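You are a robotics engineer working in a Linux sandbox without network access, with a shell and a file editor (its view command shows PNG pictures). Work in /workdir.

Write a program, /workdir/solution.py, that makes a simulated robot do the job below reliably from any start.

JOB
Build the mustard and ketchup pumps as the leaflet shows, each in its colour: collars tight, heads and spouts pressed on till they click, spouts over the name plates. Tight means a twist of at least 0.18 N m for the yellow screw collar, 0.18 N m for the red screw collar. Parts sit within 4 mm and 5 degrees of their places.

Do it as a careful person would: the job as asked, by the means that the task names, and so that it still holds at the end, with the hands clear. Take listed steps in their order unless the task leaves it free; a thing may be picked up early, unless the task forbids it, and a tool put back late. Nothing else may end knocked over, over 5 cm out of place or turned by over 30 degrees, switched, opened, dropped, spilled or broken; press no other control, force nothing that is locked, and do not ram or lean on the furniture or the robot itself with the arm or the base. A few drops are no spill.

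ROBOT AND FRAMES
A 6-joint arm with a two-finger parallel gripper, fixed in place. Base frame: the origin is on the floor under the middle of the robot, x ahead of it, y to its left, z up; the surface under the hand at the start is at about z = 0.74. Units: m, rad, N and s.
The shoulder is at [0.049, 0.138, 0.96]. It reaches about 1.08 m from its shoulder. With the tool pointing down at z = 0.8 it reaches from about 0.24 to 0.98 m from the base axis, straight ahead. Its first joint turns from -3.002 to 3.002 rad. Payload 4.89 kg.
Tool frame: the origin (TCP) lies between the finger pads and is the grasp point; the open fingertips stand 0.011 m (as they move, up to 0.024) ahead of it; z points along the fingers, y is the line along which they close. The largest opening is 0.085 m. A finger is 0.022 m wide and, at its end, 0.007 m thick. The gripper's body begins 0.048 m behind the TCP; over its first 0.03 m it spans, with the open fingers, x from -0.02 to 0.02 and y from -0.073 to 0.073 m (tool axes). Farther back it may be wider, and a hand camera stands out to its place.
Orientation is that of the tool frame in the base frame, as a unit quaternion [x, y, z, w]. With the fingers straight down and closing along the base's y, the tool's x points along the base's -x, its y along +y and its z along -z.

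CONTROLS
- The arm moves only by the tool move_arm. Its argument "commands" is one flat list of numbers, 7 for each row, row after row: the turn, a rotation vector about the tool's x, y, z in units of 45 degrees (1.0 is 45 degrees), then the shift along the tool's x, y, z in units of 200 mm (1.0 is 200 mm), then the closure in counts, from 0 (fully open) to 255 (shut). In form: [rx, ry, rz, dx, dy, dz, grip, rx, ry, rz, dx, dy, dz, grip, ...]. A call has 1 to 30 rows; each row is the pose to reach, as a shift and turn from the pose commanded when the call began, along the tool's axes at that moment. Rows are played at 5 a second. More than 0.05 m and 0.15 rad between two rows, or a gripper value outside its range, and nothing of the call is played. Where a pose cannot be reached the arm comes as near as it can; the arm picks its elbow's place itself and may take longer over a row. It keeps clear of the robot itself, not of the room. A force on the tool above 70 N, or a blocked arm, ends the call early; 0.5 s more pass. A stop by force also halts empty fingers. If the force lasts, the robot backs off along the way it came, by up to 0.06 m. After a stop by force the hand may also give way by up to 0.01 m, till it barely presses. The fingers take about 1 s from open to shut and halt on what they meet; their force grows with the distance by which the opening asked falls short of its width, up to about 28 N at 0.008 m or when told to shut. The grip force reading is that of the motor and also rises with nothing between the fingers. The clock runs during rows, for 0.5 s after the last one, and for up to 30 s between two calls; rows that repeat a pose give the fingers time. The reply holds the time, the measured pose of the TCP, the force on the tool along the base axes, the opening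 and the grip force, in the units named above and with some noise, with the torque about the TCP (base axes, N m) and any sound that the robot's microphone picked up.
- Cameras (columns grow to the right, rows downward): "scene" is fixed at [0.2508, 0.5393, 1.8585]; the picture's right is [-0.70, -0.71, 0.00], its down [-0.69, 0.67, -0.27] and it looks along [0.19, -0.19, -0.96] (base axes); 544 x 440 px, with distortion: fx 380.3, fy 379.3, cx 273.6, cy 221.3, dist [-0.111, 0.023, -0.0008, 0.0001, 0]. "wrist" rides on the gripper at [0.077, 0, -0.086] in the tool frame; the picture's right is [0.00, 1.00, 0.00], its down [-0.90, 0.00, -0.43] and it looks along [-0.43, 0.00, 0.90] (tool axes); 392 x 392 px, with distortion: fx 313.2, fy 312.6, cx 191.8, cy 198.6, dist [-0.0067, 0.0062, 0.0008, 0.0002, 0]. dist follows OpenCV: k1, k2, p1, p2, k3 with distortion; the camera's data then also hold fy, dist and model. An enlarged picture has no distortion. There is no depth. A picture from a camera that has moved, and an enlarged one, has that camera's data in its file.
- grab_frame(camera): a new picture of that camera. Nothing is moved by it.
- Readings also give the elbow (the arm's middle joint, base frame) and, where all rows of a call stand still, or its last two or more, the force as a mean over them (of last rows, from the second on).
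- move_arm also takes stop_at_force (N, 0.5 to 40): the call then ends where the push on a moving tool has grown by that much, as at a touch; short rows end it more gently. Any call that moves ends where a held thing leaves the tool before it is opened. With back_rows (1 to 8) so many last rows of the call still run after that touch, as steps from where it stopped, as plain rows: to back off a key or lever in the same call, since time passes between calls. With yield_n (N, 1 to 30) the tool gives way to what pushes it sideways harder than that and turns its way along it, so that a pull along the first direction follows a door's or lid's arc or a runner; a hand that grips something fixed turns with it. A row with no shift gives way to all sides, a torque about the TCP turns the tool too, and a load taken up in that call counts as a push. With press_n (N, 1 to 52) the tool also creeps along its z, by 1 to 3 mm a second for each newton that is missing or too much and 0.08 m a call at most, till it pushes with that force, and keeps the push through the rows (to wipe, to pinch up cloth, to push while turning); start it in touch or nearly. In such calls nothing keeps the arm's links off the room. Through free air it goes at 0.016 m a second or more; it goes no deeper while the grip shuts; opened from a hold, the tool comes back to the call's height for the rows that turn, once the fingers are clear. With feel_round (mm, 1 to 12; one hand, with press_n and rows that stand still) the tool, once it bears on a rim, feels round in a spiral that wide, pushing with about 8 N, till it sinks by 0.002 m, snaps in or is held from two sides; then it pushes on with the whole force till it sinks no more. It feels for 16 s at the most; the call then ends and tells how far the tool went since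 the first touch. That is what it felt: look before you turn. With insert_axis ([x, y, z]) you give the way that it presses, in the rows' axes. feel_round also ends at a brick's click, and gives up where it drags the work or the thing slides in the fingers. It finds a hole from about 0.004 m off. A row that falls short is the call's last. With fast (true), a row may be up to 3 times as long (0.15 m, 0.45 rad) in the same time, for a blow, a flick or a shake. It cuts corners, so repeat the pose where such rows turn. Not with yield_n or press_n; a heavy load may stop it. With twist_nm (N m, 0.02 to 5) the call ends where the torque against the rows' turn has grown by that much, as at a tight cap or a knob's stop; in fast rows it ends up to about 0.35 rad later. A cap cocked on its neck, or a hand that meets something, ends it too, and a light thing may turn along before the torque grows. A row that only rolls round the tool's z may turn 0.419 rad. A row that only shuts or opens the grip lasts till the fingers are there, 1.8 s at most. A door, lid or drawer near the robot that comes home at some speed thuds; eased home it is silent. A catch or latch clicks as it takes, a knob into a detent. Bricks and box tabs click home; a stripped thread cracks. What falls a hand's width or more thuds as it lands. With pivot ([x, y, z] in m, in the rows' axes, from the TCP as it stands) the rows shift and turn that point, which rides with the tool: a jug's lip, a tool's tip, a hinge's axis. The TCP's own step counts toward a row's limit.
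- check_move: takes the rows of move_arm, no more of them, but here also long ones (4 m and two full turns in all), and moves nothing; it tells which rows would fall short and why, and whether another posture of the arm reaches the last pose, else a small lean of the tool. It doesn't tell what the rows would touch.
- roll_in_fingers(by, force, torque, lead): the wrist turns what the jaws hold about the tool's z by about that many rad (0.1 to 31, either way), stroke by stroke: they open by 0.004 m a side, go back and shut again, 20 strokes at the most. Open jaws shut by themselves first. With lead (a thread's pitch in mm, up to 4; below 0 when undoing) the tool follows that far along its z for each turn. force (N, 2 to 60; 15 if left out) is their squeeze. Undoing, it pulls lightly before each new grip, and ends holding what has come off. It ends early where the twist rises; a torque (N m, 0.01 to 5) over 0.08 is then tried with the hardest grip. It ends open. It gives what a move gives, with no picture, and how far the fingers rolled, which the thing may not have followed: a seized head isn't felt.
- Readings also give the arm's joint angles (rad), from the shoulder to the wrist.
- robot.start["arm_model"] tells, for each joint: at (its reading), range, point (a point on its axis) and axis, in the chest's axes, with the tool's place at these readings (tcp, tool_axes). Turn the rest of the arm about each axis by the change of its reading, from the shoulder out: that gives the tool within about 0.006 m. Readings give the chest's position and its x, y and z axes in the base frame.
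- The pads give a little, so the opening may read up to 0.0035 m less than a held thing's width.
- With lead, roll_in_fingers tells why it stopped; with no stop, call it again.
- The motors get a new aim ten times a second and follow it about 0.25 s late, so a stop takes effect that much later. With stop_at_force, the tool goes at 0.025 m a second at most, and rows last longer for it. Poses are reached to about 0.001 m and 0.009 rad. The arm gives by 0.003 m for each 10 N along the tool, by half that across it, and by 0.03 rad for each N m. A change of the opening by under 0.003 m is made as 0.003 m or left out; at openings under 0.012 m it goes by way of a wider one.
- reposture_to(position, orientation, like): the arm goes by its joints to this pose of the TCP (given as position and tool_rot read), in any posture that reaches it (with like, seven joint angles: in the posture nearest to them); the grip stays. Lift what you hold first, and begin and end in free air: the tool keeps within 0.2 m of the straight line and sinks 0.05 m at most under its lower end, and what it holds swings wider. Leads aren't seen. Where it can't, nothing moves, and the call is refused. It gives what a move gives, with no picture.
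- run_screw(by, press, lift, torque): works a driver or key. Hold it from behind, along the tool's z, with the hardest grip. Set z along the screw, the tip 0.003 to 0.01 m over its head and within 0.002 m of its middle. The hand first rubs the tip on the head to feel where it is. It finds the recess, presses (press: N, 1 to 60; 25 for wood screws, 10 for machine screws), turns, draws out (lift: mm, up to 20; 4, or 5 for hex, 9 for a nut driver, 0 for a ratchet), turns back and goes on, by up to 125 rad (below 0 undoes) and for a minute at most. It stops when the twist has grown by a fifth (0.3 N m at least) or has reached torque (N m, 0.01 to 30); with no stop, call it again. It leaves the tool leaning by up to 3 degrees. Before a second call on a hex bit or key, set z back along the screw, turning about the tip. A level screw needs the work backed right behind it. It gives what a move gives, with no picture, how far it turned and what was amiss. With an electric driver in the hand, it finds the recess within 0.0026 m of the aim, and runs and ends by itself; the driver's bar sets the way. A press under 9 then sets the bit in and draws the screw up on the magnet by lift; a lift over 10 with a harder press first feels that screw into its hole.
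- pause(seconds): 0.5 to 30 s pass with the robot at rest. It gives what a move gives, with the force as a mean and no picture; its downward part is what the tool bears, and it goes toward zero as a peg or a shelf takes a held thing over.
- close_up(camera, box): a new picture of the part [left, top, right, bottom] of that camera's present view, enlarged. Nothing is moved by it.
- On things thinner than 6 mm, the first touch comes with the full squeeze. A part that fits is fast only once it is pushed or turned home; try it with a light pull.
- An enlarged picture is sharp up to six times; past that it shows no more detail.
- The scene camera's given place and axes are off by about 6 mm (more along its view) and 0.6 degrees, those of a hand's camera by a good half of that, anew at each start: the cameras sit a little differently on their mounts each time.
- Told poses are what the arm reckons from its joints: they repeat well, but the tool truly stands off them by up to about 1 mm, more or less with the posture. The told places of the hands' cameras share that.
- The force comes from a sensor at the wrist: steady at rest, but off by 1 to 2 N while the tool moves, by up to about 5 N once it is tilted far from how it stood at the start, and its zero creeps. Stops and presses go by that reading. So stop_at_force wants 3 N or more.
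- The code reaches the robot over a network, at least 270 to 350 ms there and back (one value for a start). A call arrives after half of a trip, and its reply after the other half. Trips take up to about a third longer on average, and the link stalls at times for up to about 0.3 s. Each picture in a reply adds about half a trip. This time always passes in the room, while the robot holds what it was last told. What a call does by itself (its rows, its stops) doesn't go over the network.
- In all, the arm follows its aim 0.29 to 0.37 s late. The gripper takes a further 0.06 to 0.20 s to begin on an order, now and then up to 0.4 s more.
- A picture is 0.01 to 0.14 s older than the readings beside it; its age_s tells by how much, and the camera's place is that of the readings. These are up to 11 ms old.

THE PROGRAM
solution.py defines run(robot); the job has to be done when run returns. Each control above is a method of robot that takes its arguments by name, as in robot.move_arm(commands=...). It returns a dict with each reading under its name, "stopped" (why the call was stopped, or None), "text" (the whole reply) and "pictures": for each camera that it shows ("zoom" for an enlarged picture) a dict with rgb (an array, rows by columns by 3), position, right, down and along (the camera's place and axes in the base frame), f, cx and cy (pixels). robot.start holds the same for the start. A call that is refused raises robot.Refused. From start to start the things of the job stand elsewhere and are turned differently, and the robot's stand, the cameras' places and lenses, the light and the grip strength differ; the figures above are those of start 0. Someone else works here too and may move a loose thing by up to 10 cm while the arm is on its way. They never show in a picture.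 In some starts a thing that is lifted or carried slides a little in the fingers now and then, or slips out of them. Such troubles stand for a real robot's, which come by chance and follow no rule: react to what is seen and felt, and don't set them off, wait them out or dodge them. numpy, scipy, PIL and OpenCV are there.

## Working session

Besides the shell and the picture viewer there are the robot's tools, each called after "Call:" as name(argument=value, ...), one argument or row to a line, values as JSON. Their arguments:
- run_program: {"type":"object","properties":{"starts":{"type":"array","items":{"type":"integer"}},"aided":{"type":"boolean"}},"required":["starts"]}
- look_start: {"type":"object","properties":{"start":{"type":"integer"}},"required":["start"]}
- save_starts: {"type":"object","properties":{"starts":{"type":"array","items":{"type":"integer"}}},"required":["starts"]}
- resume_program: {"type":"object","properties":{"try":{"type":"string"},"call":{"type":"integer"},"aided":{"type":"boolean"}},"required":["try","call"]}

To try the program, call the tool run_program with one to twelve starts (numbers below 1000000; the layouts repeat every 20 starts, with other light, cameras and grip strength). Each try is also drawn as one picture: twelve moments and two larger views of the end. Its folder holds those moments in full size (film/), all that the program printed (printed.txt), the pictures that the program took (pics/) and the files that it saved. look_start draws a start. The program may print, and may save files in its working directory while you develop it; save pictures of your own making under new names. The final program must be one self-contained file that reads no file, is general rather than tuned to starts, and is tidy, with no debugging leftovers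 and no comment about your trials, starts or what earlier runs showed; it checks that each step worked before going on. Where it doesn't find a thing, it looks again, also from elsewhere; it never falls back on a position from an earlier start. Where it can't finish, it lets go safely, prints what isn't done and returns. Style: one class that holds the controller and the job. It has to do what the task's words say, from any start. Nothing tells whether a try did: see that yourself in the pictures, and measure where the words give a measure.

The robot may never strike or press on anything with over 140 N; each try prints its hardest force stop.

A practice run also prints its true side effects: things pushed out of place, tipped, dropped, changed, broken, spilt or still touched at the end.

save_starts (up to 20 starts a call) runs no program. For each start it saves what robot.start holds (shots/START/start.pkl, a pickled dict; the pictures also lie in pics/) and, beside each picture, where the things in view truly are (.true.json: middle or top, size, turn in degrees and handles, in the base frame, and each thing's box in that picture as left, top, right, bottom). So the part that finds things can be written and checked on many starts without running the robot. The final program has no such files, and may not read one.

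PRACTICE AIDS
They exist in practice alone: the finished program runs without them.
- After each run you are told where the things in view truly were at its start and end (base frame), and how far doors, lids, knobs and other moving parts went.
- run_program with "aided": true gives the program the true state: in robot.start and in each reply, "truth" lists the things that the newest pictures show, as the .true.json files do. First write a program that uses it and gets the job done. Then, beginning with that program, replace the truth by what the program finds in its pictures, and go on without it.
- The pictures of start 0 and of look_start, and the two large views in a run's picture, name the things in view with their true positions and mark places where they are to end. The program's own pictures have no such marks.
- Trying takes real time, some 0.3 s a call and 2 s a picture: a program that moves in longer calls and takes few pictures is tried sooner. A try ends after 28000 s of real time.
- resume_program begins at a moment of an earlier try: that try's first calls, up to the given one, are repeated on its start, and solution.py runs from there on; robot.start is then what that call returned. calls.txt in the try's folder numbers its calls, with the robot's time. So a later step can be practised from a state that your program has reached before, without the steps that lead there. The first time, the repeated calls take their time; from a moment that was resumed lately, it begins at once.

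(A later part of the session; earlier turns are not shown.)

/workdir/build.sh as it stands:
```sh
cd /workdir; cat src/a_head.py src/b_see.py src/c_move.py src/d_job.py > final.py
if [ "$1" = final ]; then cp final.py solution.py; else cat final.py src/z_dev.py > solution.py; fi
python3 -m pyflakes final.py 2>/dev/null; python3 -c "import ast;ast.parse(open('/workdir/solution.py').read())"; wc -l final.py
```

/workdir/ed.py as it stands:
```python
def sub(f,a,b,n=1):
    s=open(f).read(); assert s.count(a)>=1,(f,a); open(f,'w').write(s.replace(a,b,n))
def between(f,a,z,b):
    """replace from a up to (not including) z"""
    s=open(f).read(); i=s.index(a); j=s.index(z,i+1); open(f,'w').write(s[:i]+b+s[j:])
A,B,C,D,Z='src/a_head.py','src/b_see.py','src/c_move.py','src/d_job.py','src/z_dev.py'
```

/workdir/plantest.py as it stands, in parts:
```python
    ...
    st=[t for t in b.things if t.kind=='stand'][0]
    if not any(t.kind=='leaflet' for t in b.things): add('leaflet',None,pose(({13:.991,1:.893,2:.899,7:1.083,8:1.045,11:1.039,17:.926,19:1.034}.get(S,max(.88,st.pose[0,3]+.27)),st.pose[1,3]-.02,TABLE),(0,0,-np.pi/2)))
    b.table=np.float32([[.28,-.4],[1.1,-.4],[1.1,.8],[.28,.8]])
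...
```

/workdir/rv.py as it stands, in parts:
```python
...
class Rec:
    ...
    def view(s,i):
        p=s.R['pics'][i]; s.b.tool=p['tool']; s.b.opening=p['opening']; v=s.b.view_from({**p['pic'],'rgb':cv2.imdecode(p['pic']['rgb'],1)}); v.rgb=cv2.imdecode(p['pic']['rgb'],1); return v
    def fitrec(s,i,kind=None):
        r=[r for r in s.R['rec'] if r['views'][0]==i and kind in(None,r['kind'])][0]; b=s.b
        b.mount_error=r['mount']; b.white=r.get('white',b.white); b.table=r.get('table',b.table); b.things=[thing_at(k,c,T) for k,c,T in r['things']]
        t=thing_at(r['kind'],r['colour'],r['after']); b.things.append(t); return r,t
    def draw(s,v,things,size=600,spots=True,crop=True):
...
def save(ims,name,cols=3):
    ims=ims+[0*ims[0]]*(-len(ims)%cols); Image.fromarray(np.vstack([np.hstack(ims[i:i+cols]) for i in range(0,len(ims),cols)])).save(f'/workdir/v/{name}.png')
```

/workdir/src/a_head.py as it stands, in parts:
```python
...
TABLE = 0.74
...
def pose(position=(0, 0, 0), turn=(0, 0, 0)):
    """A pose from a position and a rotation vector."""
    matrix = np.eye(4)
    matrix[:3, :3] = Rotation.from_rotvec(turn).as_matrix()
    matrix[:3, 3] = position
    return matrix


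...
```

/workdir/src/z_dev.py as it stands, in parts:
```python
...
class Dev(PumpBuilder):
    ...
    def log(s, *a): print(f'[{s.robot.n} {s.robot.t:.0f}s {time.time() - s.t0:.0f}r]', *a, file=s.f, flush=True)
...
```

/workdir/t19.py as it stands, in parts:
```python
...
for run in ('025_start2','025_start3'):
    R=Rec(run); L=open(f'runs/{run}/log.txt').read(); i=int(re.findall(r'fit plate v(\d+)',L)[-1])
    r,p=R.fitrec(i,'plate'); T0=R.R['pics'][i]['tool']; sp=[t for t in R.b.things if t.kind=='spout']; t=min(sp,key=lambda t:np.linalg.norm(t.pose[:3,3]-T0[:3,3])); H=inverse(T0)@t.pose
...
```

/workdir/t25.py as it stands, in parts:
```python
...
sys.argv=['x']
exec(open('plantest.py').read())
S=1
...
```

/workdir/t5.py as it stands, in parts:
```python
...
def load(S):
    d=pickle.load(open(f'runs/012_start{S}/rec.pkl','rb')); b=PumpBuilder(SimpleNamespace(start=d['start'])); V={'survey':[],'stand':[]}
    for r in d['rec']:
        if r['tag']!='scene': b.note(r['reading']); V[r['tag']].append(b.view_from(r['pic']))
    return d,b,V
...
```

View /workdir/shots/1/pics/000_scene.png

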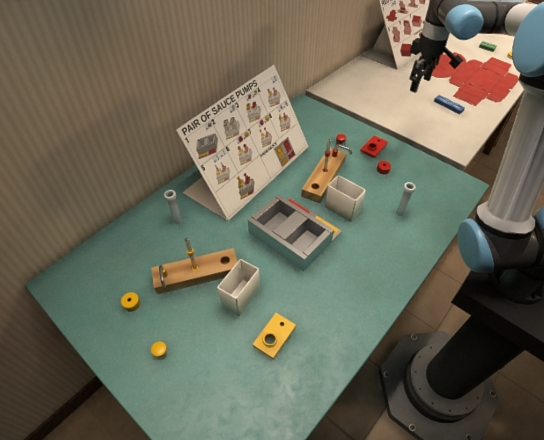

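```bash
cd /workdir && python3 - <<'E'
import pickle,numpy as np
R=pickle.load(open('/workdir/runs/024_start21/rec.pkl','rb'))
print([r['after'].round(3) for r in R['rec'] if r['kind']=='leaflet'])
E
grep -E "STEP barrel|hold cost" runs/024_start21/log.txt | sed -n 5,9p | cut -c1-150; tail -2 p2.txt | cut -c1-200
```

```text
[array([[ 0.068,  0.998,  0.   ,  0.894],
       [-0.998,  0.068,  0.   ,  0.113],
       [ 0.   ,  0.   ,  1.   ,  0.74 ],
       [ 0.   ,  0.   ,  0.   ,  1.   ]])]
[170 367s 567r]  hold cost 0.29 centre [ 0.  0. 13.] tilt 0 roll -2.26 at [0.635, -0.25, 0.768]
[203 424s 628r] STEP barrel yellow
[203 424s 631r]  hold cost 0.34 centre [  0.    0.  113.5] tilt 10 roll 0.60 at [0.894, 0.415, 0.872]
[227 470s 680r] STEP barrel red
[227 470s 686r]  hold cost 0.12 centre [  0.    0.  113.5] tilt 0 roll 0.54 at [0.417, -0.044, 0.872]
13 12 213 1055 42s  well:0° well:0° plat:0° plat:0° barr:0° barr:0° plun:10° plun:0° coll:0° coll:0° head:0° head:0° spou:10° spou:5°
15 12 209 1015 60s  well:0° well:0° plat:0° plat:0°* barr:0° barr:0° plun:0° plun:0° coll:0° coll:0° head:0° head:0° spou:5° spou:5°
```

```bash
cd /workdir && python3 - <<'E'
from ed import *
sub('plantest.py',"st.pose[1,3]-.02,TABLE)","{1:.113}.get(S,st.pose[1,3]-.02),TABLE)")
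E
python3 plantest.py 1; tail -2 p2.txt | cut -c1-200; sh build.sh
```

```text
1 12 212 1037 51s  well:0° well:0° plat:0° plat:0° barr:10° barr:0° plun:0° plun:0° coll:15° coll:0° head:0° head:0° spou:5° spou:5°
15 12 209 1015 60s  well:0° well:0° plat:0° plat:0°* barr:0° barr:0° plun:0° plun:0° coll:0° coll:0° head:0° head:0° spou:5° spou:5°
17 12 215 1074 55s  well:0° well:0° plat:0° plat:0° barr:0° barr:0° plun:0° plun:0° coll:0° coll:0° head:0° head:0° spou:5° spou:5°
1393 final.py
```

Call:
run_program(
  starts=[42,43,44,45,46,47,48,49],
)

```text
start 42: the program ran to its end; ended at 1015 s after 444 calls; force stops 0; side effects: none; picture: runs/028_start42/film.png
truly, at the start (base frame, m): pump stand middle [0.657, 0.209, 0.771], turned 91.0 degrees; sauce well middle [0.397, 0.224, 0.787], turned -168.0 degrees; yellow pump plate middle [0.443, 0.617, 0.755], turned -100.0 degrees; pump barrel middle [0.6, 0.663, 0.799], turned 77.0 degrees; yellow plunger middle [0.665, 0.445, 0.822], turned -85.0 degrees; sauce well middle [0.309, 0.044, 0.787], turned 105.0 degrees; red pump plate middle [0.548, -0.023, 0.755], turned -46.0 degrees; pump barrel middle [0.598, -0.142, 0.799], turned 74.0 degrees; red plunger middle [0.705, -0.06, 0.822], turned -67.0 degrees; yellow screw collar middle [0.83, 0.491, 0.752], turned 126.0 degrees; yellow pump head middle [0.494, 0.431, 0.753], turned -94.0 degrees; yellow spout middle [0.634, 0.523, 0.788], turned -85.0 degrees; red screw collar middle [0.576, -0.22, 0.752], turned -178.0 degrees; red pump head middle [0.499, 0.147, 0.753], turned 26.0 degrees; red spout middle [0.713, -0.144, 0.788], turned -67.0 degrees; drying block middle [0.665, 0.445, 0.757], turned -85.0 degrees
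truly, at the end (base frame, m): pump stand middle [0.657, 0.209, 0.771], turned 91.0 degrees; sauce well middle [0.633, 0.158, 0.797], turned 91.0 degrees; yellow pump plate middle [0.632, 0.158, 0.852], turned 91.0 degrees; sauce well middle [0.632, 0.261, 0.797], turned 91.0 degrees; red pump plate middle [0.632, 0.262, 0.852], turned 91.0 degrees; yellow screw collar middle [0.613, 0.158, 0.87], turned 80.0 degrees; yellow pump head middle [0.614, 0.157, 0.916], turned -123.0 degrees; yellow spout middle [0.688, 0.162, 0.869], turned 97.0 degrees; red screw collar middle [0.613, 0.261, 0.87], turned -151.0 degrees; red pump head middle [0.613, 0.261, 0.916], turned 42.0 degrees; red spout middle [0.688, 0.263, 0.869], turned 92.0 degrees; pump leaflet middle [0.899, 0.122, 0.873], turned -91.0 degrees; drying block middle [0.665, 0.445, 0.757], turned -85.0 degrees; drying block middle [0.705, -0.06, 0.757], turned -67.0 degrees
Both pumps are built.

start 43: the program ran to its end; ended at 1054 s after 452 calls; force stops 0; side effects: none; picture: runs/028_start43/film.png
truly, at the start (base frame, m): pump stand middle [0.699, 0.201, 0.771], turned -151.0 degrees; sauce well middle [0.551, 0.388, 0.787], turned -110.0 degrees; yellow pump plate middle [0.62, 0.485, 0.755], turned -101.0 degrees; pump barrel middle [0.825, 0.574, 0.799], turned -155.0 degrees; yellow plunger middle [0.736, 0.491, 0.822], turned -85.0 degrees; sauce well middle [0.493, 0.045, 0.787], turned 34.0 degrees; red pump plate middle [0.688, -0.051, 0.755], turned 0.0 degrees; pump barrel middle [0.55, -0.236, 0.799], turned 145.0 degrees; red plunger middle [0.779, -0.111, 0.822], turned -87.0 degrees; yellow screw collar middle [0.661, 0.662, 0.752], turned 150.0 degrees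; yellow pump head middle [0.496, 0.165, 0.753], turned 162.0 degrees; yellow spout middle [0.705, 0.569, 0.788], turned -85.0 degrees; red screw collar middle [0.539, -0.116, 0.752], turned -2.0 degrees; red pump head middle [0.403, 0.019, 0.753], turned 9.0 degrees; red spout middle [0.759, -0.192, 0.788], turned -87.0 degrees
truly, at the end (base frame, m): pump stand middle [0.699, 0.201, 0.771], turned -151.0 degrees; sauce well middle [0.756, 0.204, 0.797], turned -151.0 degrees; yellow pump plate middle [0.756, 0.204, 0.852], turned -150.0 degrees; red pump plate middle [0.664, 0.153, 0.852], turned -151.0 degrees; yellow screw collar middle [0.766, 0.187, 0.87], turned 105.0 degrees; yellow pump head middle [0.766, 0.187, 0.916], turned 161.0 degrees; yellow spout middle [0.729, 0.252, 0.869], turned -151.0 degrees; red screw collar middle [0.673, 0.136, 0.87], turned 13.0 degrees; red pump head middle [0.673, 0.136, 0.916], turned 23.0 degrees; red spout middle [0.638, 0.202, 0.869], turned -154.0 degrees; pump leaflet middle [0.941, 0.179, 0.873], turned -90.0 degrees; drying block middle [0.736, 0.491, 0.757], turned -85.0 degrees
yellow well: the well is not where it was expected
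Both pumps are built.

start 44: the program ran to its end; ended at 1113 s after 506 calls; force stops 0; side effects: none; picture: runs/028_start44/film.png
truly, at the start (base frame, m): pump stand middle [0.646, 0.129, 0.771], turned -90.0 degrees; sauce well middle [0.621, 0.357, 0.787], turned -125.0 degrees; yellow pump plate middle [0.459, 0.197, 0.755], turned 75.0 degrees; pump barrel middle [0.796, 0.573, 0.799], turned -110.0 degrees; yellow plunger middle [0.747, 0.4, 0.822], turned -93.0 degrees; sauce well middle [0.638, -0.179, 0.787], turned 9.0 degrees; red pump plate middle [0.454, 0.102, 0.755], turned 82.0 degrees; pump barrel middle [0.778, 0.065, 0.799], turned 144.0 degrees; red plunger middle [0.778, -0.11, 0.822], turned -86.0 degrees; yellow screw collar middle [0.696, 0.623, 0.752], turned 122.0 degrees; yellow pump head middle [0.391, 0.341, 0.753], turned -95.0 degrees; yellow spout middle [0.726, 0.481, 0.788], turned -93.0 degrees; red screw collar middle [0.469, 0.0, 0.752], turned -38.0 degrees; red pump head middle [0.429, -0.072, 0.753], turned -80.0 degrees; red spout middle [0.759, -0.192, 0.788], turned -86.0 degrees
truly, at the end (base frame, m): pump stand middle [0.646, 0.129, 0.771], turned -90.0 degrees; sauce well middle [0.672, 0.18, 0.797], turned -90.0 degrees; yellow pump plate middle [0.672, 0.18, 0.852], turned -89.0 degrees; sauce well middle [0.672, 0.076, 0.797], turned 90.0 degrees; red pump plate middle [0.672, 0.076, 0.852], turned -89.0 degrees; yellow screw collar middle [0.691, 0.181, 0.87], turned 78.0 degrees; yellow pump head middle [0.691, 0.181, 0.916], turned -125.0 degrees; yellow spout middle [0.737, 0.51, 0.747], turned -108.0 degrees; red screw collar middle [0.691, 0.077, 0.87], turned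 -34.0 degrees; red pump head middle [0.69, 0.077, 0.916], turned -51.0 degrees; red spout middle [0.759, -0.192, 0.788], turned -86.0 degrees; drying block middle [0.747, 0.4, 0.757], turned -93.0 degrees; pump leaflet middle [0.934, 0.154, 0.873], turned -90.0 degrees
yellow spout: the spout did not go in
yellow spout: the spout is not where it was expected
yellow spout: the spout cannot be reached
yellow spout: the spout cannot be reached
yellow spout: the spout cannot be reached
yellow spout: the spout cannot be reached
yellow spout: the spout cannot be reached
yellow spout: the spout cannot be reached
yellow spout: the spout cannot be reached
yellow spout: the spout cannot be reached
Stopped: the yellow spout could not be fitted. Not done: yellow spout, red spout.

start 45: the program ran to its end; ended at 498 s after 185 calls; force stops 0; side effects: none; picture: runs/028_start45/film.png
truly, at the start (base frame, m): pump stand middle [0.473, 0.299, 0.771], turned -19.0 degrees; sauce well middle [0.607, 0.654, 0.787], turned 124.0 degrees; yellow pump plate middle [0.387, 0.573, 0.755], turned 36.0 degrees; pump barrel middle [0.625, 0.117, 0.799], turned 105.0 degrees; yellow plunger middle [0.734, 0.437, 0.822], turned -94.0 degrees; sauce well middle [0.676, 0.217, 0.787], turned 10.0 degrees; red pump plate middle [0.375, -0.066, 0.755], turned 70.0 degrees; pump barrel middle [0.493, 0.066, 0.799], turned 11.0 degrees; red plunger middle [0.733, -0.047, 0.822], turned -93.0 degrees; yellow screw collar middle [0.606, 0.532, 0.752], turned -27.0 degrees; yellow pump head middle [0.483, 0.519, 0.753], turned -29.0 degrees; yellow spout middle [0.715, 0.518, 0.788], turned -94.0 degrees; red screw collar middle [0.449, -0.248, 0.752], turned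 49.0 degrees; red pump head middle [0.528, -0.058, 0.753], turned -58.0 degrees; red spout middle [0.704, -0.125, 0.788], turned -93.0 degrees; drying block middle [0.733, -0.047, 0.757], turned -93.0 degrees
truly, at the end (base frame, m): pump stand middle [0.473, 0.299, 0.771], turned -19.0 degrees; sauce well middle [0.432, 0.339, 0.797], turned 161.0 degrees; yellow pump plate middle [0.387, 0.573, 0.755], turned 36.0 degrees; pump barrel middle [0.625, 0.117, 0.799], turned 105.0 degrees; yellow plunger middle [0.734, 0.437, 0.822], turned -94.0 degrees; sauce well middle [0.745, 0.223, 0.768], turned -172.0 degrees; red pump plate middle [0.375, -0.066, 0.755], turned 70.0 degrees; pump barrel middle [0.493, 0.066, 0.799], turned 11.0 degrees; red plunger middle [0.733, -0.047, 0.822], turned -93.0 degrees; yellow screw collar middle [0.606, 0.532, 0.752], turned -27.0 degrees; yellow pump head middle [0.483, 0.519, 0.753], turned -29.0 degrees; yellow spout middle [0.715, 0.518, 0.788], turned -94.0 degrees; red screw collar middle [0.449, -0.248, 0.752], turned 49.0 degrees; red pump head middle [0.528, -0.058, 0.753], turned -58.0 degrees; red spout middle [0.704, -0.125, 0.788], turned -93.0 degrees; pump leaflet middle [0.896, 0.214, 0.873], turned -92.0 degrees
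red well: the well was lost: it slipped out of the fingers
red well: the well was lost: it slipped out of the fingers
red well: the well is not where it was expected
red well: the well cannot be reached
red well: the well cannot be reached
red well: the well cannot be reached
red well: the well cannot be reached
red well: the well cannot be reached
red well: the well cannot be reached
red well: the well cannot be reached
Stopped: the red well could not be fitted. Not done: red well, yellow plate, red plate, yellow barrel, red barrel, yellow plunger, red plunger, yellow collar, red collar, yellow head, red head, yellow spout, red spout.

start 46: the program ran to its end; ended at 1051 s after 500 calls; force stops 0; side effects: none; picture: runs/028_start46/film.png
truly, at the start (base frame, m): pump stand middle [0.611, 0.298, 0.771], turned 2.0 degrees; sauce well middle [0.453, 0.714, 0.787], turned -95.0 degrees; yellow pump plate middle [0.614, 0.763, 0.755], turned 103.0 degrees; pump barrel middle [0.634, 0.432, 0.799], turned -110.0 degrees; yellow plunger middle [0.748, 0.533, 0.822], turned -101.0 degrees; sauce well middle [0.614, 0.094, 0.787], turned 15.0 degrees; red pump plate middle [0.608, -0.043, 0.755], turned 28.0 degrees; pump barrel middle [0.411, -0.031, 0.799], turned -178.0 degrees; red plunger middle [0.754, -0.006, 0.822], turned -71.0 degrees; yellow screw collar middle [0.633, 0.564, 0.752], turned -55.0 degrees; yellow pump head middle [0.55, 0.587, 0.753], turned -9.0 degrees; yellow spout middle [0.74, 0.616, 0.788], turned -101.0 degrees; red screw collar middle [0.444, 0.2, 0.752], turned 43.0 degrees; red spout middle [0.756, -0.09, 0.788], turned -71.0 degrees
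truly, at the end (base frame, m): pump stand middle [0.611, 0.298, 0.771], turned 2.0 degrees; sauce well middle [0.559, 0.322, 0.797], turned 1.0 degrees; yellow pump plate middle [0.559, 0.322, 0.852], turned 2.0 degrees; sauce well middle [0.663, 0.326, 0.797], turned 2.0 degrees; red pump plate middle [0.664, 0.327, 0.852], turned 3.0 degrees; yellow screw collar middle [0.558, 0.341, 0.87], turned -85.0 degrees; yellow pump head middle [0.558, 0.341, 0.916], turned -20.0 degrees; yellow spout middle [0.561, 0.266, 0.869], turned 2.0 degrees; red screw collar middle [0.663, 0.346, 0.87], turned 29.0 degrees; red pump head middle [0.663, 0.346, 0.916], turned 124.0 degrees; red spout middle [0.666, 0.271, 0.869], turned 2.0 degrees; pump leaflet middle [0.941, 0.265, 0.873], turned -92.0 degrees; drying block middle [0.748, 0.533, 0.757], turned -101.0 degrees; drying block middle [0.754, -0.006, 0.757], turned -71.0 degrees
Both pumps are built.

start 47: the program ran to its end; ended at 906 s after 419 calls; force stops 0; side effects: none; picture: runs/028_start47/film.png
truly, at the start (base frame, m): pump stand middle [0.845, 0.061, 0.771], turned -84.0 degrees; sauce well middle [0.576, 0.09, 0.787], turned 75.0 degrees; yellow pump plate middle [0.77, 0.32, 0.755], turned -3.0 degrees; pump barrel middle [0.798, 0.485, 0.799], turned 19.0 degrees; yellow plunger middle [0.903, 0.353, 0.822], turned -97.0 degrees; sauce well middle [0.6, -0.057, 0.787], turned -108.0 degrees; red pump plate middle [0.727, -0.236, 0.755], turned 84.0 degrees; pump barrel middle [0.701, -0.152, 0.799], turned -29.0 degrees; red plunger middle [0.854, -0.229, 0.822], turned -97.0 degrees; yellow screw collar middle [0.68, 0.391, 0.752], turned 29.0 degrees; yellow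 pump head middle [0.729, 0.495, 0.753], turned -36.0 degrees; yellow spout middle [0.888, 0.436, 0.788], turned -97.0 degrees; red screw collar middle [0.772, -0.425, 0.752], turned 158.0 degrees; red pump head middle [0.999, -0.281, 0.753], turned -130.0 degrees; red spout middle [0.82, -0.305, 0.788], turned -97.0 degrees
truly, at the end (base frame, m): pump stand middle [0.845, 0.061, 0.771], turned -84.0 degrees; sauce well middle [0.866, 0.115, 0.797], turned 96.0 degrees; yellow pump plate middle [0.867, 0.115, 0.852], turned -84.0 degrees; yellow plunger middle [0.886, 0.117, 0.839], turned -115.0 degrees; sauce well middle [0.876, 0.012, 0.797], turned -85.0 degrees; red pump plate middle [0.877, 0.012, 0.852], turned -84.0 degrees; red plunger middle [0.896, 0.014, 0.839], turned -70.0 degrees; yellow screw collar middle [0.886, 0.117, 0.87], turned -14.0 degrees; yellow pump head middle [0.886, 0.117, 0.916], turned -61.0 degrees; yellow spout middle [0.811, 0.11, 0.869], turned -85.0 degrees; red screw collar middle [0.896, 0.014, 0.87], turned 168.0 degrees; red pump head middle [0.895, 0.014, 0.916], turned -110.0 degrees; red spout middle [0.821, 0.007, 0.869], turned -86.0 degrees; pump leaflet middle [1.083, 0.078, 0.873], turned -88.0 degrees; drying block middle [0.854, -0.229, 0.757], turned -97.0 degrees
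Both pumps are built.

start 48: the program ran to its end; ended at 986 s after 448 calls; force stops 0; side effects: none; picture: runs/028_start48/film.png
truly, at the start (base frame, m): pump stand middle [0.794, 0.187, 0.771], turned -143.0 degrees; sauce well middle [0.569, 0.343, 0.787], turned 170.0 degrees; yellow pump plate middle [0.856, 0.699, 0.755], turned 111.0 degrees; pump barrel middle [0.751, 0.463, 0.799], turned -140.0 degrees; yellow plunger middle [0.846, 0.475, 0.822], turned -86.0 degrees; sauce well middle [0.525, 0.005, 0.787], turned -17.0 degrees; red pump plate middle [0.647, -0.048, 0.755], turned -6.0 degrees; pump barrel middle [0.964, -0.052, 0.799], turned -167.0 degrees; red plunger middle [0.824, -0.083, 0.822], turned -83.0 degrees; yellow screw collar middle [0.548, 0.456, 0.752], turned -5.0 degrees; yellow pump head middle [0.652, 0.411, 0.753], turned 106.0 degrees; yellow spout middle [0.816, 0.553, 0.788], turned -86.0 degrees; red screw collar middle [0.614, -0.197, 0.752], turned 72.0 degrees; red pump head middle [0.563, 0.099, 0.753], turned -175.0 degrees; red spout middle [0.809, -0.166, 0.788], turned -83.0 degrees
truly, at the end (base frame, m): pump stand middle [0.794, 0.187, 0.771], turned -143.0 degrees; sauce well middle [0.851, 0.198, 0.797], turned 37.0 degrees; yellow pump plate middle [0.851, 0.198, 0.852], turned -142.0 degrees; sauce well middle [0.767, 0.135, 0.797], turned 37.0 degrees; red pump plate middle [0.768, 0.134, 0.852], turned -143.0 degrees; yellow screw collar middle [0.862, 0.183, 0.87], turned -38.0 degrees; yellow pump head middle [0.862, 0.183, 0.916], turned 82.0 degrees; yellow spout middle [0.817, 0.242, 0.869], turned -144.0 degrees; red screw collar middle [0.779, 0.119, 0.87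], turned 97.0 degrees; red pump head middle [0.779, 0.118, 0.916], turned -169.0 degrees; red spout middle [0.734, 0.179, 0.869], turned -145.0 degrees; pump leaflet middle [1.045, 0.21, 0.873], turned -91.0 degrees; drying block middle [0.824, -0.083, 0.757], turned -83.0 degrees; drying block middle [0.846, 0.475, 0.757], turned -86.0 degrees
Both pumps are built.

start 49: the program ran to its end; ended at 1937 s after 906 calls; force stops 0; side effects: none; picture: runs/028_start49/film.png
truly, at the start (base frame, m): pump stand middle [0.763, 0.14, 0.771], turned -90.0 degrees; sauce well middle [0.572, 0.331, 0.787], turned 8.0 degrees; yellow pump plate middle [0.817, 0.563, 0.755], turned -80.0 degrees; pump barrel middle [0.897, 0.073, 0.799], turned 83.0 degrees; yellow plunger middle [0.851, 0.379, 0.822], turned -90.0 degrees; sauce well middle [0.574, 0.059, 0.787], turned 65.0 degrees; red pump plate middle [0.558, -0.113, 0.755], turned -17.0 degrees; pump barrel middle [0.935, -0.266, 0.799], turned 65.0 degrees; red plunger middle [0.811, -0.173, 0.822], turned -83.0 degrees; yellow screw collar middle [0.694, 0.354, 0.752], turned 175.0 degrees; yellow pump head middle [0.488, 0.544, 0.753], turned -180.0 degrees; yellow spout middle [0.826, 0.459, 0.788], turned -90.0 degrees; red screw collar middle [0.695, -0.032, 0.752], turned -139.0 degrees; red pump head middle [0.765, -0.002, 0.753], turned 6.0 degrees; red spout middle [0.797, -0.256, 0.788], turned -83.0 degrees; drying block middle [0.811, -0.173, 0.757], turned -83.0 degrees
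truly, at the end (base frame, m): pump stand middle [0.763, 0.14, 0.771], turned -90.0 degrees; sauce well middle [0.787, 0.191, 0.797], turned -90.0 degrees; yellow pump plate middle [0.787, 0.191, 0.852], turned -89.0 degrees; sauce well middle [0.787, 0.087, 0.797], turned 90.0 degrees; red pump plate middle [0.787, 0.087, 0.852], turned -90.0 degrees; red plunger middle [0.806, 0.087, 0.839], turned -61.0 degrees; yellow screw collar middle [0.806, 0.191, 0.87], turned 149.0 degrees; yellow pump head middle [0.806, 0.191, 0.916], turned 149.0 degrees; red screw collar middle [0.806, 0.087, 0.87], turned -150.0 degrees; red pump head middle [0.806, 0.087, 0.916], turned -40.0 degrees; red spout middle [0.507, 0.084, 0.747], turned 144.0 degrees
yellow spout: the spout did not go in
yellow spout: the spout is not where it was expected
red spout: the spout did not go in
red spout: the spout is not where it was expected
red spout: the spout was lost: it slipped out of the fingers
Stopped: the red spout could not be fitted. Not done: red spout.
```

```bash
cd /workdir; for s in 42 43 46 47 48; do echo "=== $s"; awk '/STEP spout/,0' runs/028_start$s/log.txt | grep -v "reply move_arm stopped: stopped" | cut -c1-175 | head -24; done
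```

```text
=== 42
[386 904s 1338r] STEP spout yellow
[386 904s 1341r]  hold cost 1.23 centre [ 0.  0. 41.] tilt 6 roll -2.65 at [0.657, 0.525, 0.806]
[393 920s 1353r]   fit spout v73 m=0.67 paint=0.76  d [-0.16  0.73  0.  ] [ 0.29 -0.08  1.18]  
[396 925s 1358r]   fit spout v74 m=0.77 paint=0.88  d [-0.06 -0.2   0.01] [-0.16 -0.26 -0.99]  
[403 939s 1376r]   fit spout v75 m=0.62 paint=0.89 hand d [-1.41  0.14 -0.48] [-0.63 -1.28  0.24]  
[403 939s 1377r]   fit plate v75 m=0.89 paint=0.75  d [0.69 0.98 0.11] [-0.   -0.01  0.38]  
[410 952s 1396r]  insert True [0 0] dz -1.1 w 18.0
[414 956s 1401r]   fit spout v76 m=0.80 paint=0.89  d [ 0.1  -0.13  0.37] [-0.28 -0.03  4.57]  
[414 956s 1401r] STEP spout red
[414 956s 1406r]  hold cost 1.15 centre [ 0.  0. 41.] tilt 6 roll 2.32 at [0.734, -0.135, 0.806]
[421 974s 1419r]   fit spout v77 m=0.71 paint=0.77  d [-0.67  0.93 -0.01] [ 0.21 -0.08 -0.89]  
[424 979s 1422r]   fit spout v78 m=0.79 paint=0.85  d [-0.18  0.05 -0.  ] [ 0.3  -0.06  0.46]  
[432 995s 1441r]   fit spout v79 m=0.69 paint=0.85 hand d [-1.07  0.33 -0.53] [-0.02 -1.03 -0.62]  
[432 995s 1442r]   fit plate v79 m=0.86 paint=0.73  d [1.01 1.01 0.1 ] [-0.   -0.02  1.28]  
[439 1007s 1468r]  insert True [0 0] dz -0.3 w 18.0
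[443 1012s 1476r]   fit spout v80 m=0.82 paint=0.86  d [0.32 0.06 0.34] [-0.1   0.05  0.82]  
[444 1014s 1478r] END
=== 43
[397 942s 1321r] STEP spout yellow
[397 942s 1324r]  hold cost 1.23 centre [ 0.  0. 41.] tilt 6 roll -2.66 at [0.727, 0.57, 0.806]
[404 958s 1334r]   fit spout v79 m=0.66 paint=0.71  d [-0.39 -0.05  0.  ] [-0.06 -0.04  0.44]  
[407 963s 1339r]   fit spout v80 m=0.72 paint=0.78  d [-0.13 -0.17  0.  ] [-0.06 -0.24 -0.4 ]  
[412 972s 1348r]   fit spout v81 m=0.63 paint=0.85 hand d [0.44 0.16 0.18] [ 0.44 -0.18  0.99]  
[412 972s 1349r]   fit plate v81 m=0.75 paint=0.72  d [-0.93 -1.49  0.15] [0.02 0.   0.46]  
[416 981s 1361r]    reply move_arm stopped:  heard: snap F [-4.0, -0.3, 22.5] p [0.7399, 0.2329, 0.883] w 0.018 
[417 982s 1364r]  insert True [0 0] dz -5.1 w 18.0
[421 986s 1369r]   fit spout v82 m=0.81 paint=0.81  d [-0.57 -0.03  1.93] [-0.3  -0.22 -1.37]  
[421 986s 1370r] STEP spout red
[421 986s 1376r]  hold cost 1.32 centre [ 0.  0. 41.] tilt 6 roll 2.64 at [0.781, -0.192, 0.806]
[429 1009s 1390r]   fit spout v83 m=0.65 paint=0.69  d [-0.    0.44 -0.02] [ 0.46 -0.1   1.42]  
[432 1014s 1393r]   fit spout v84 m=0.67 paint=0.79  d [-0.27  0.08  0.  ] [ 0.2  -0.27 -1.15]  
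[440 1034s 1409r]   fit spout v85 m=0.65 paint=0.88 hand d [0.38 0.04 0.15] [ 0.17 -0.33  1.6 ]  
[440 1034s 1410r]   fit plate v85 m=0.78 paint=0.66  d [-2.45 -1.2   0.17] [0.03 0.   0.87]  
[447 1047s 1430r]  insert True [0 0] dz -5.0 w 18.0
[451 1051s 1435r]   fit spout v86 m=0.81 paint=0.78  d [-0.5   0.23  2.03] [-0.3  -0.24 -1.93]  
[452 1054s 1437r] END
=== 46
[449 953s 1403r] STEP spout yellow
[449 953s 1404r]  hold cost 1.34 centre [ 0.  0. 41.] tilt 11 roll -2.33 at [0.759, 0.613, 0.806]
[455 967s 1415r]   fit spout v81 m=0.70 paint=0.74  d [-0.17 -0.27  0.  ] [-0.08 -0.04  1.6 ]  
[458 972s 1419r]   fit spout v82 m=0.75 paint=0.82  d [-0.28 -0.24  0.  ] [-0.3  -0.02 -1.  ]  
[466 990s 1435r]   fit spout v83 m=0.71 paint=0.81 hand d [1.65 0.57 1.23] [-0.22 -0.94 -0.92]  
[466 990s 1435r]   fit plate v83 m=0.88 paint=0.65  d [ 1.8  -0.46  0.09] [-0.    0.    0.07]  
[472 1001s 1454r]  insert True [0 0] dz -2.1 w 17.9
[476 1005s 1459r]   fit spout v84 m=0.80 paint=0.82  d [-0.48 -0.06  0.49] [-0.1  -0.18  0.42]  
[476 1005s 1459r] STEP spout red
[476 1005s 1463r]  hold cost 1.10 centre [ 0.  0. 41.] tilt 6 roll 2.50 at [0.777, -0.081, 0.806]
[482 1019s 1474r]   fit spout v85 m=0.67 paint=0.72  d [ 0.16  0.34 -0.02] [0.57 0.02 1.08]  
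[485 1024s 1479r]   fit spout v86 m=0.77 paint=0.77  d [-0.15 -0.39  0.  ] [ 0.09 -0.3  -0.58]  
[490 1034s 1490r]   fit spout v87 m=0.70 paint=0.88 hand d [0.83 0.08 0.61] [ 0.39 -0.28  0.03]  
[490 1034s 1491r]   fit plate v87 m=0.87 paint=0.71  d [ 0.95 -0.26  0.13] [-0.02  0.    0.24]  
[495 1044s 1510r]  insert True [0 0] dz -2.2 w 17.9
[499 1048s 1516r]   fit spout v88 m=0.84 paint=0.88  d [-0.22  0.29  0.19] [-0.31 -0.07  0.07]  
[500 1050s 1517r] END
=== 47
[367 817s 1216r] STEP spout yellow
[367 817s 1217r]  hold cost 1.99 centre [ 0.  0. 41.] tilt 16 roll 0.47 at [0.909, 0.434, 0.806]
[373 829s 1227r]   fit spout v72 m=0.62 paint=0.42  d [-0.15 -1.16 -0.01] [ 0.   -0.07  0.42]  
[376 834s 1231r]   fit spout v73 m=0.60 paint=0.30  d [ 0.21 -0.25  0.04] [0.03 0.11 0.33]  
[382 845s 1241r]   fit spout v74 m=0.57 paint=0.23 hand d [ 0.   -0.6  -0.07] [0.31 0.26 0.14]  
[382 845s 1242r]   fit plate v74 m=0.78 paint=0.82  d [ 2.1 -0.5  0.1] [-0.    0.02  1.  ]  
[389 856s 1264r]  insert True [0 0] dz -0.5 w 17.9
[393 860s 1269r]   fit spout v75 m=0.64 paint=0.61  d [ 0.05 -0.19  0.03] [ 0.    0.04 -0.59]  
[393 860s 1269r] STEP spout red
[393 860s 1273r]  hold cost 1.74 centre [ 0.  0. 41.] tilt 6 roll -0.43 at [0.844, -0.309, 0.806]
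[399 872s 1281r]   fit spout v76 m=0.52 paint=0.35  d [-0.44 -0.38 -0.01] [ 0.03 -0.05 -0.07]  
[402 878s 1285r]   fit spout v77 m=0.62 paint=0.35  d [0.12 0.17 0.01] [ 0.07  0.09 -0.04]  
[407 886s 1295r]   fit spout v78 m=0.41 paint=0.29 hand d [ 0.26 -1.04  0.5 ] [ 0.07 -0.13  0.5 ]  
[407 886s 1295r]   fit spout v78 m=0.42 paint=0.33 hand d [ 0.68 -0.16 -2.91] [-1.13  1.1   0.47]  
[407 886s 1296r]   fit spout v78 m=0.44 paint=0.33 hand d [ 8.85 -0.29 -7.04] [-1.7   4.45  0.86]  
[407 886s 1297r]   fit plate v78 m=0.65 paint=0.66  d [-0.03  0.62  0.04] [-0.01  0.01  0.5 ]  
[414 899s 1320r]  insert True [0 0] dz -0.9 w 17.9
[418 904s 1326r]   fit spout v79 m=0.56 paint=0.57  d [-0.09  0.06  0.46] [-0.08 -0.17 -1.31]  
[419 906s 1328r] END
=== 48
[390 874s 1316r] STEP spout yellow
[390 874s 1317r]  hold cost 1.72 centre [ 0.  0. 41.] tilt 16 roll -2.70 at [0.837, 0.553, 0.806]
[397 888s 1328r]   fit spout v75 m=0.70 paint=0.69  d [-0.19  1.08 -0.01] [ 0.03 -0.49  1.73]  
[400 894s 1332r]   fit spout v76 m=0.79 paint=0.73  d [-0.3   0.15  0.01] [-0.15 -0.27 -0.34]  
[406 904s 1345r]   fit spout v77 m=0.73 paint=0.50 hand d [-1.21 -0.54 -0.62] [-0.45  0.02  0.78]  
[406 904s 1345r]   fit plate v77 m=0.83 paint=0.69  d [-0.85  1.07  0.12] [-0.   -0.    1.71]  
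[412 914s 1362r]    reply move_arm stopped:  heard: snap F [-2.6, 0.6, 24.6] p [0.8293, 0.2246, 0.8849] w 0.018 
[413 916s 1366r]  insert True [0 0] dz -2.2 w 18.0
[417 920s 1372r]   fit spout v78 m=0.75 paint=0.87  d [ 0.01 -0.32  0.35] [ 0.15  0.32 -1.37]  
[417 920s 1372r] STEP spout red
[417 920s 1378r]  hold cost 1.33 centre [ 0.  0. 41.] tilt 6 roll 2.62 at [0.832, -0.165, 0.806]
[425 942s 1394r]   fit spout v79 m=0.65 paint=0.71  d [-0.39  1.34 -0.01] [ 0.07 -0.19  0.83]  
[428 947s 1397r]   fit spout v80 m=0.76 paint=0.82  d [-0.11  0.2  -0.01] [ 0.21 -0.12 -0.79]  
[436 967s 1416r]   fit spout v81 m=0.69 paint=0.84 hand d [-0.87 -0.96 -0.28] [ 0.2  -0.7   1.03]  
[436 967s 1417r]   fit plate v81 m=0.70 paint=0.70  d [ 0.11 -0.06  0.17] [0.01 0.01 0.69]  
[442 977s 1433r]    reply move_arm stopped:  heard: snap F [-6.8, 0.7, 26.1] p [0.7486, 0.1593, 0.8845] w 0.018 
[443 979s 1436r]  insert True [0 0] dz -3.0 w 18.0
[447 983s 1443r]   fit spout v82 m=0.83 paint=0.82  d [-0.58 -0.16  1.17] [-0.08 -0.35 -1.92]  
[448 986s 1445r] END
```

```bash
cd /workdir && for s in 44 49; do echo "=== $s"; awk '/STEP spout/,0' runs/028_start$s/log.txt | sed 's/stopped: stopped in row/row/; s/: the force on the tool changed by as much//' | cut -c1-160 | head -28; done; awk '/STEP spout yellow/,0' runs/028_start42/log.txt | grep reply | sed 's/stopped: stopped in row/row/; s/: the force on the tool changed by as much//' | cut -c1-160
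```

```text
=== 44
[377 866s 1294r] STEP spout yellow
[377 866s 1297r]  hold cost 1.77 centre [ 0.  0. 41.] tilt 6 roll 0.53 at [0.75, 0.48, 0.807]
[383 879s 1307r]   fit spout v72 m=0.65 paint=0.30  d [-0.3   0.06  0.01] [-0.21  0.01  0.51]  
[386 884s 1311r]   fit spout v73 m=0.76 paint=0.25  d [-0.42  0.23  0.01] [-0.17 -0.11  0.5 ]  
[392 895s 1323r]   fit spout v74 m=0.51 paint=0.28 hand d [ 0.08  0.18 -0.36] [-0.18  0.36 -1.2 ]  
[392 895s 1324r]   fit spout v74 m=0.59 paint=0.34 hand d [ 2.09  0.59 -1.77] [-0.38  5.35 -1.66]  
[392 895s 1324r]   fit plate v74 m=0.64 paint=0.70  d [-0.14 -1.26  0.03] [ 0.   -0.    1.24]  
[396 903s 1334r]    reply move_arm row 4 a heard: None F [0.5, 0.6, 0.8] p [0.6406, 0.1787, 0.9112] w 0.018 
[398 905s 1339r]  insert False [0 0] dz 34.0 w 18.0
[401 908s 1344r]   fit spout v75 m=0.62 paint=0.34 hand d [ 0.09  0.17 -0.07] [-0.17  0.08 -0.26]  
[401 908s 1345r]   fit plate v75 m=0.66 paint=0.73  d [-0.19 -0.09  0.04] [ 0.   -0.01  0.35]  
[405 915s 1352r]    reply move_arm row 4 a heard: None F [0.6, -0.1, 1.0] p [0.6403, 0.1791, 0.9112] w 0.018 
[407 918s 1356r]  insert False [0 0] dz 34.1 w 18.0
[410 921s 1360r]   fit spout v76 m=0.63 paint=0.35 hand d [-0.07 -0.04 -0.08] [-0.07  0.13 -0.05]  
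[410 921s 1361r]   fit plate v76 m=0.64 paint=0.78  d [0.36 0.07 0.04] [-0.  0. -0.]  
[413 926s 1365r]    reply move_arm row 4 a heard: None F [1.3, 0.5, 0.3] p [0.6422, 0.1795, 0.9115] w 0.018 
[415 929s 1370r]  insert False [1.2 0. ] dz 34.0 w 18.0
[418 932s 1375r]   fit spout v77 m=0.65 paint=0.36 hand d [0.08 0.15 0.06] [0.03 0.02 0.05]  
[418 932s 1375r]   fit plate v77 m=0.68 paint=0.74  d [-0.2   0.05  0.04] [-0.   -0.   -0.14]  
[422 939s 1382r]    reply move_arm row 4 a heard: None F [0.6, 0.8, 0.5] p [0.641, 0.1798, 0.9113] w 0.018 
[424 942s 1387r]  insert False [0.  1.2] dz 33.8 w 18.0
[427 945s 1393r]   fit spout v78 m=0.62 paint=0.35 hand d [-0.2   0.   -0.17] [ 0.04  0.18 -0.1 ]  
[427 945s 1393r]   fit plate v78 m=0.66 paint=0.76  d [0.23 0.13 0.04] [-0.   -0.    0.07]  
[431 952s 1402r]    reply move_arm row 4 a heard: None F [0.9, 0.8, 1.0] p [0.6401, 0.1796, 0.9111] w 0.018 
[433 954s 1408r]  insert False [-1.2  0. ] dz 34.2 w 18.0
[436 957s 1412r]   fit spout v79 m=0.62 paint=0.36 hand d [0.07 0.11 0.05] [-0.01  0.2  -0.05]  
[436 957s 1412r]   fit plate v79 m=0.68 paint=0.76  d [-0.23  0.06  0.03] [ 0.   -0.    0.08]  
[438 962s 1417r]    reply move_arm row 4 a heard: None F [1.0, 1.1, 0.0] p [0.6404, 0.1781, 0.9116] w 0.018 
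=== 49
[370 834s 1265r] STEP spout yellow
[370 834s 1267r]  hold cost 1.78 centre [ 0.  0. 41.] tilt 6 roll 0.40 at [0.848, 0.458, 0.807]
[376 846s 1274r]   fit spout v72 m=0.65 paint=0.33  d [-0.36 -0.17  0.01] [-0.29 -0.05  0.43]  
[379 851s 1278r]   fit spout v73 m=0.74 paint=0.21  d [0.01 0.24 0.02] [-0.04  0.01  0.08]  
[385 861s 1291r]   fit spout v74 m=0.50 paint=0.22 hand d [-0.29 -0.43 -0.32] [-0.01  0.28  1.31]  
[385 861s 1292r]   fit spout v74 m=0.58 paint=0.29 hand d [ 1.08 -0.61 -1.36] [-0.06  4.07  1.69]  
[385 861s 1292r]   fit plate v74 m=0.62 paint=0.67  d [-0.69  1.2   0.02] [-0.01 -0.01  1.19]  
[387 866s 1298r]    reply move_arm row 4 a heard: None F [0.7, 0.1, 1.2] p [0.7535, 0.1907, 0.9107] w 0.018 
[389 869s 1303r]  insert False [0 0] dz 34.1 w 18.0
[392 872s 1307r]   fit spout v75 m=0.59 paint=0.31 hand d [-0.13 -0.21 -0.31] [0.03 0.13 0.18]  
[392 872s 1308r]   fit plate v75 m=0.59 paint=0.68  d [-0.04 -0.07  0.04] [ 0.   -0.01 -0.02]  
[394 876s 1312r]    reply move_arm row 4 a heard: None F [0.9, -0.1, 1.2] p [0.7541, 0.1911, 0.9109] w 0.018 
[396 878s 1317r]  insert False [0 0] dz 34.2 w 18.0
[399 881s 1321r]   fit spout v76 m=0.56 paint=0.32 hand d [ 0.62 -0.05  0.07] [0.38 0.15 0.34]  
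[399 881s 1321r]   fit plate v76 m=0.57 paint=0.71  d [-0.07 -0.    0.04] [ 0.   -0.01 -0.03]  
[403 888s 1328r]    reply move_arm row 4 a heard: None F [0.7, -0.2, 1.1] p [0.7556, 0.1902, 0.9108] w 0.018 
[405 890s 1333r]  insert False [1.2 0. ] dz 33.6 w 18.0
[408 893s 1339r]   fit spout v77 m=0.61 paint=0.32 hand d [ 0.13 -0.13 -0.2 ] [0.27 0.32 0.05]  
[408 893s 1340r]   fit plate v77 m=0.68 paint=0.76  d [ 0.33 -0.05  0.04] [ 0.   -0.    0.08]  
[412 900s 1347r]    reply move_arm row 4 a heard: None F [0.6, -0.3, 0.7] p [0.7549, 0.1927, 0.9107] w 0.018 
[414 903s 1353r]  insert False [0.  1.2] dz 33.9 w 18.0
[417 906s 1358r]   fit spout v78 m=0.60 paint=0.39 hand d [-0.19  0.22 -0.29] [0.16 0.05 0.01]  
[417 906s 1359r]   fit plate v78 m=0.63 paint=0.75  d [-0.    0.01  0.04] [ 0.01 -0.01 -0.05]  
[420 912s 1364r]    reply move_arm row 4 a heard: None F [1.1, -0.1, 1.1] p [0.7532, 0.1905, 0.9107] w 0.018 
[422 914s 1368r]  insert False [-1.2  0. ] dz 33.5 w 18.0
[425 917s 1373r]   fit spout v79 m=0.62 paint=0.38 hand d [ 0.17 -0.12 -0.08] [-0.01  0.04 -0.18]  
[425 917s 1373r]   fit plate v79 m=0.58 paint=0.71  d [-0.12  0.04  0.03] [ 0.   -0.01 -0.04]  
[429 924s 1381r]    reply move_arm row 4 a heard: None F [0.9, -0.4, 0.8] p [0.7548, 0.1891, 0.9106] w 0.018 
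[407 948s 1388r]    reply move_arm row 8 a heard: None F [-0.4, -0.5, 1.8] p [0.6653, 0.1587, 0.8887] w 0.018 
[409 950s 1394r]    reply move_arm row 4 a heard: snap F [0.8, 0.0, -0.7] p [0.6656, 0.1588, 0.8864] w 0.018 
[436 1003s 1454r]    reply move_arm row 8 a heard: None F [0.1, -0.8, 0.7] p [0.6648, 0.2619, 0.8886] w 0.018 
[438 1006s 1464r]    reply move_arm row 4 a heard: snap F [0.1, -1.2, 1.6] p [0.6652, 0.2621, 0.8871] w 0.018 
```

```bash
cd /workdir && cat > t23.py <<'E'
from rv import *
import re
ims=[]
for run in ('028_start42','028_start44','028_start49'):
    R=Rec(run); L=open(f'runs/{run}/log.txt').read(); L=L[L.index('STEP spout'):]
    ids=[int(x) for x in re.findall(r'fit spout v(\d+) .*hand',L)]; i=ids[0]
    r,t=R.fitrec(i,'spout'); r2,t2=R.fitrec(i,'plate'); v=R.view(i); R.b.things.append(t); ims.append(R.draw(v,[t,t2],660,spots=False))
save(ims,'a')
E
python3 t23.py
```

```text
(no output)
```

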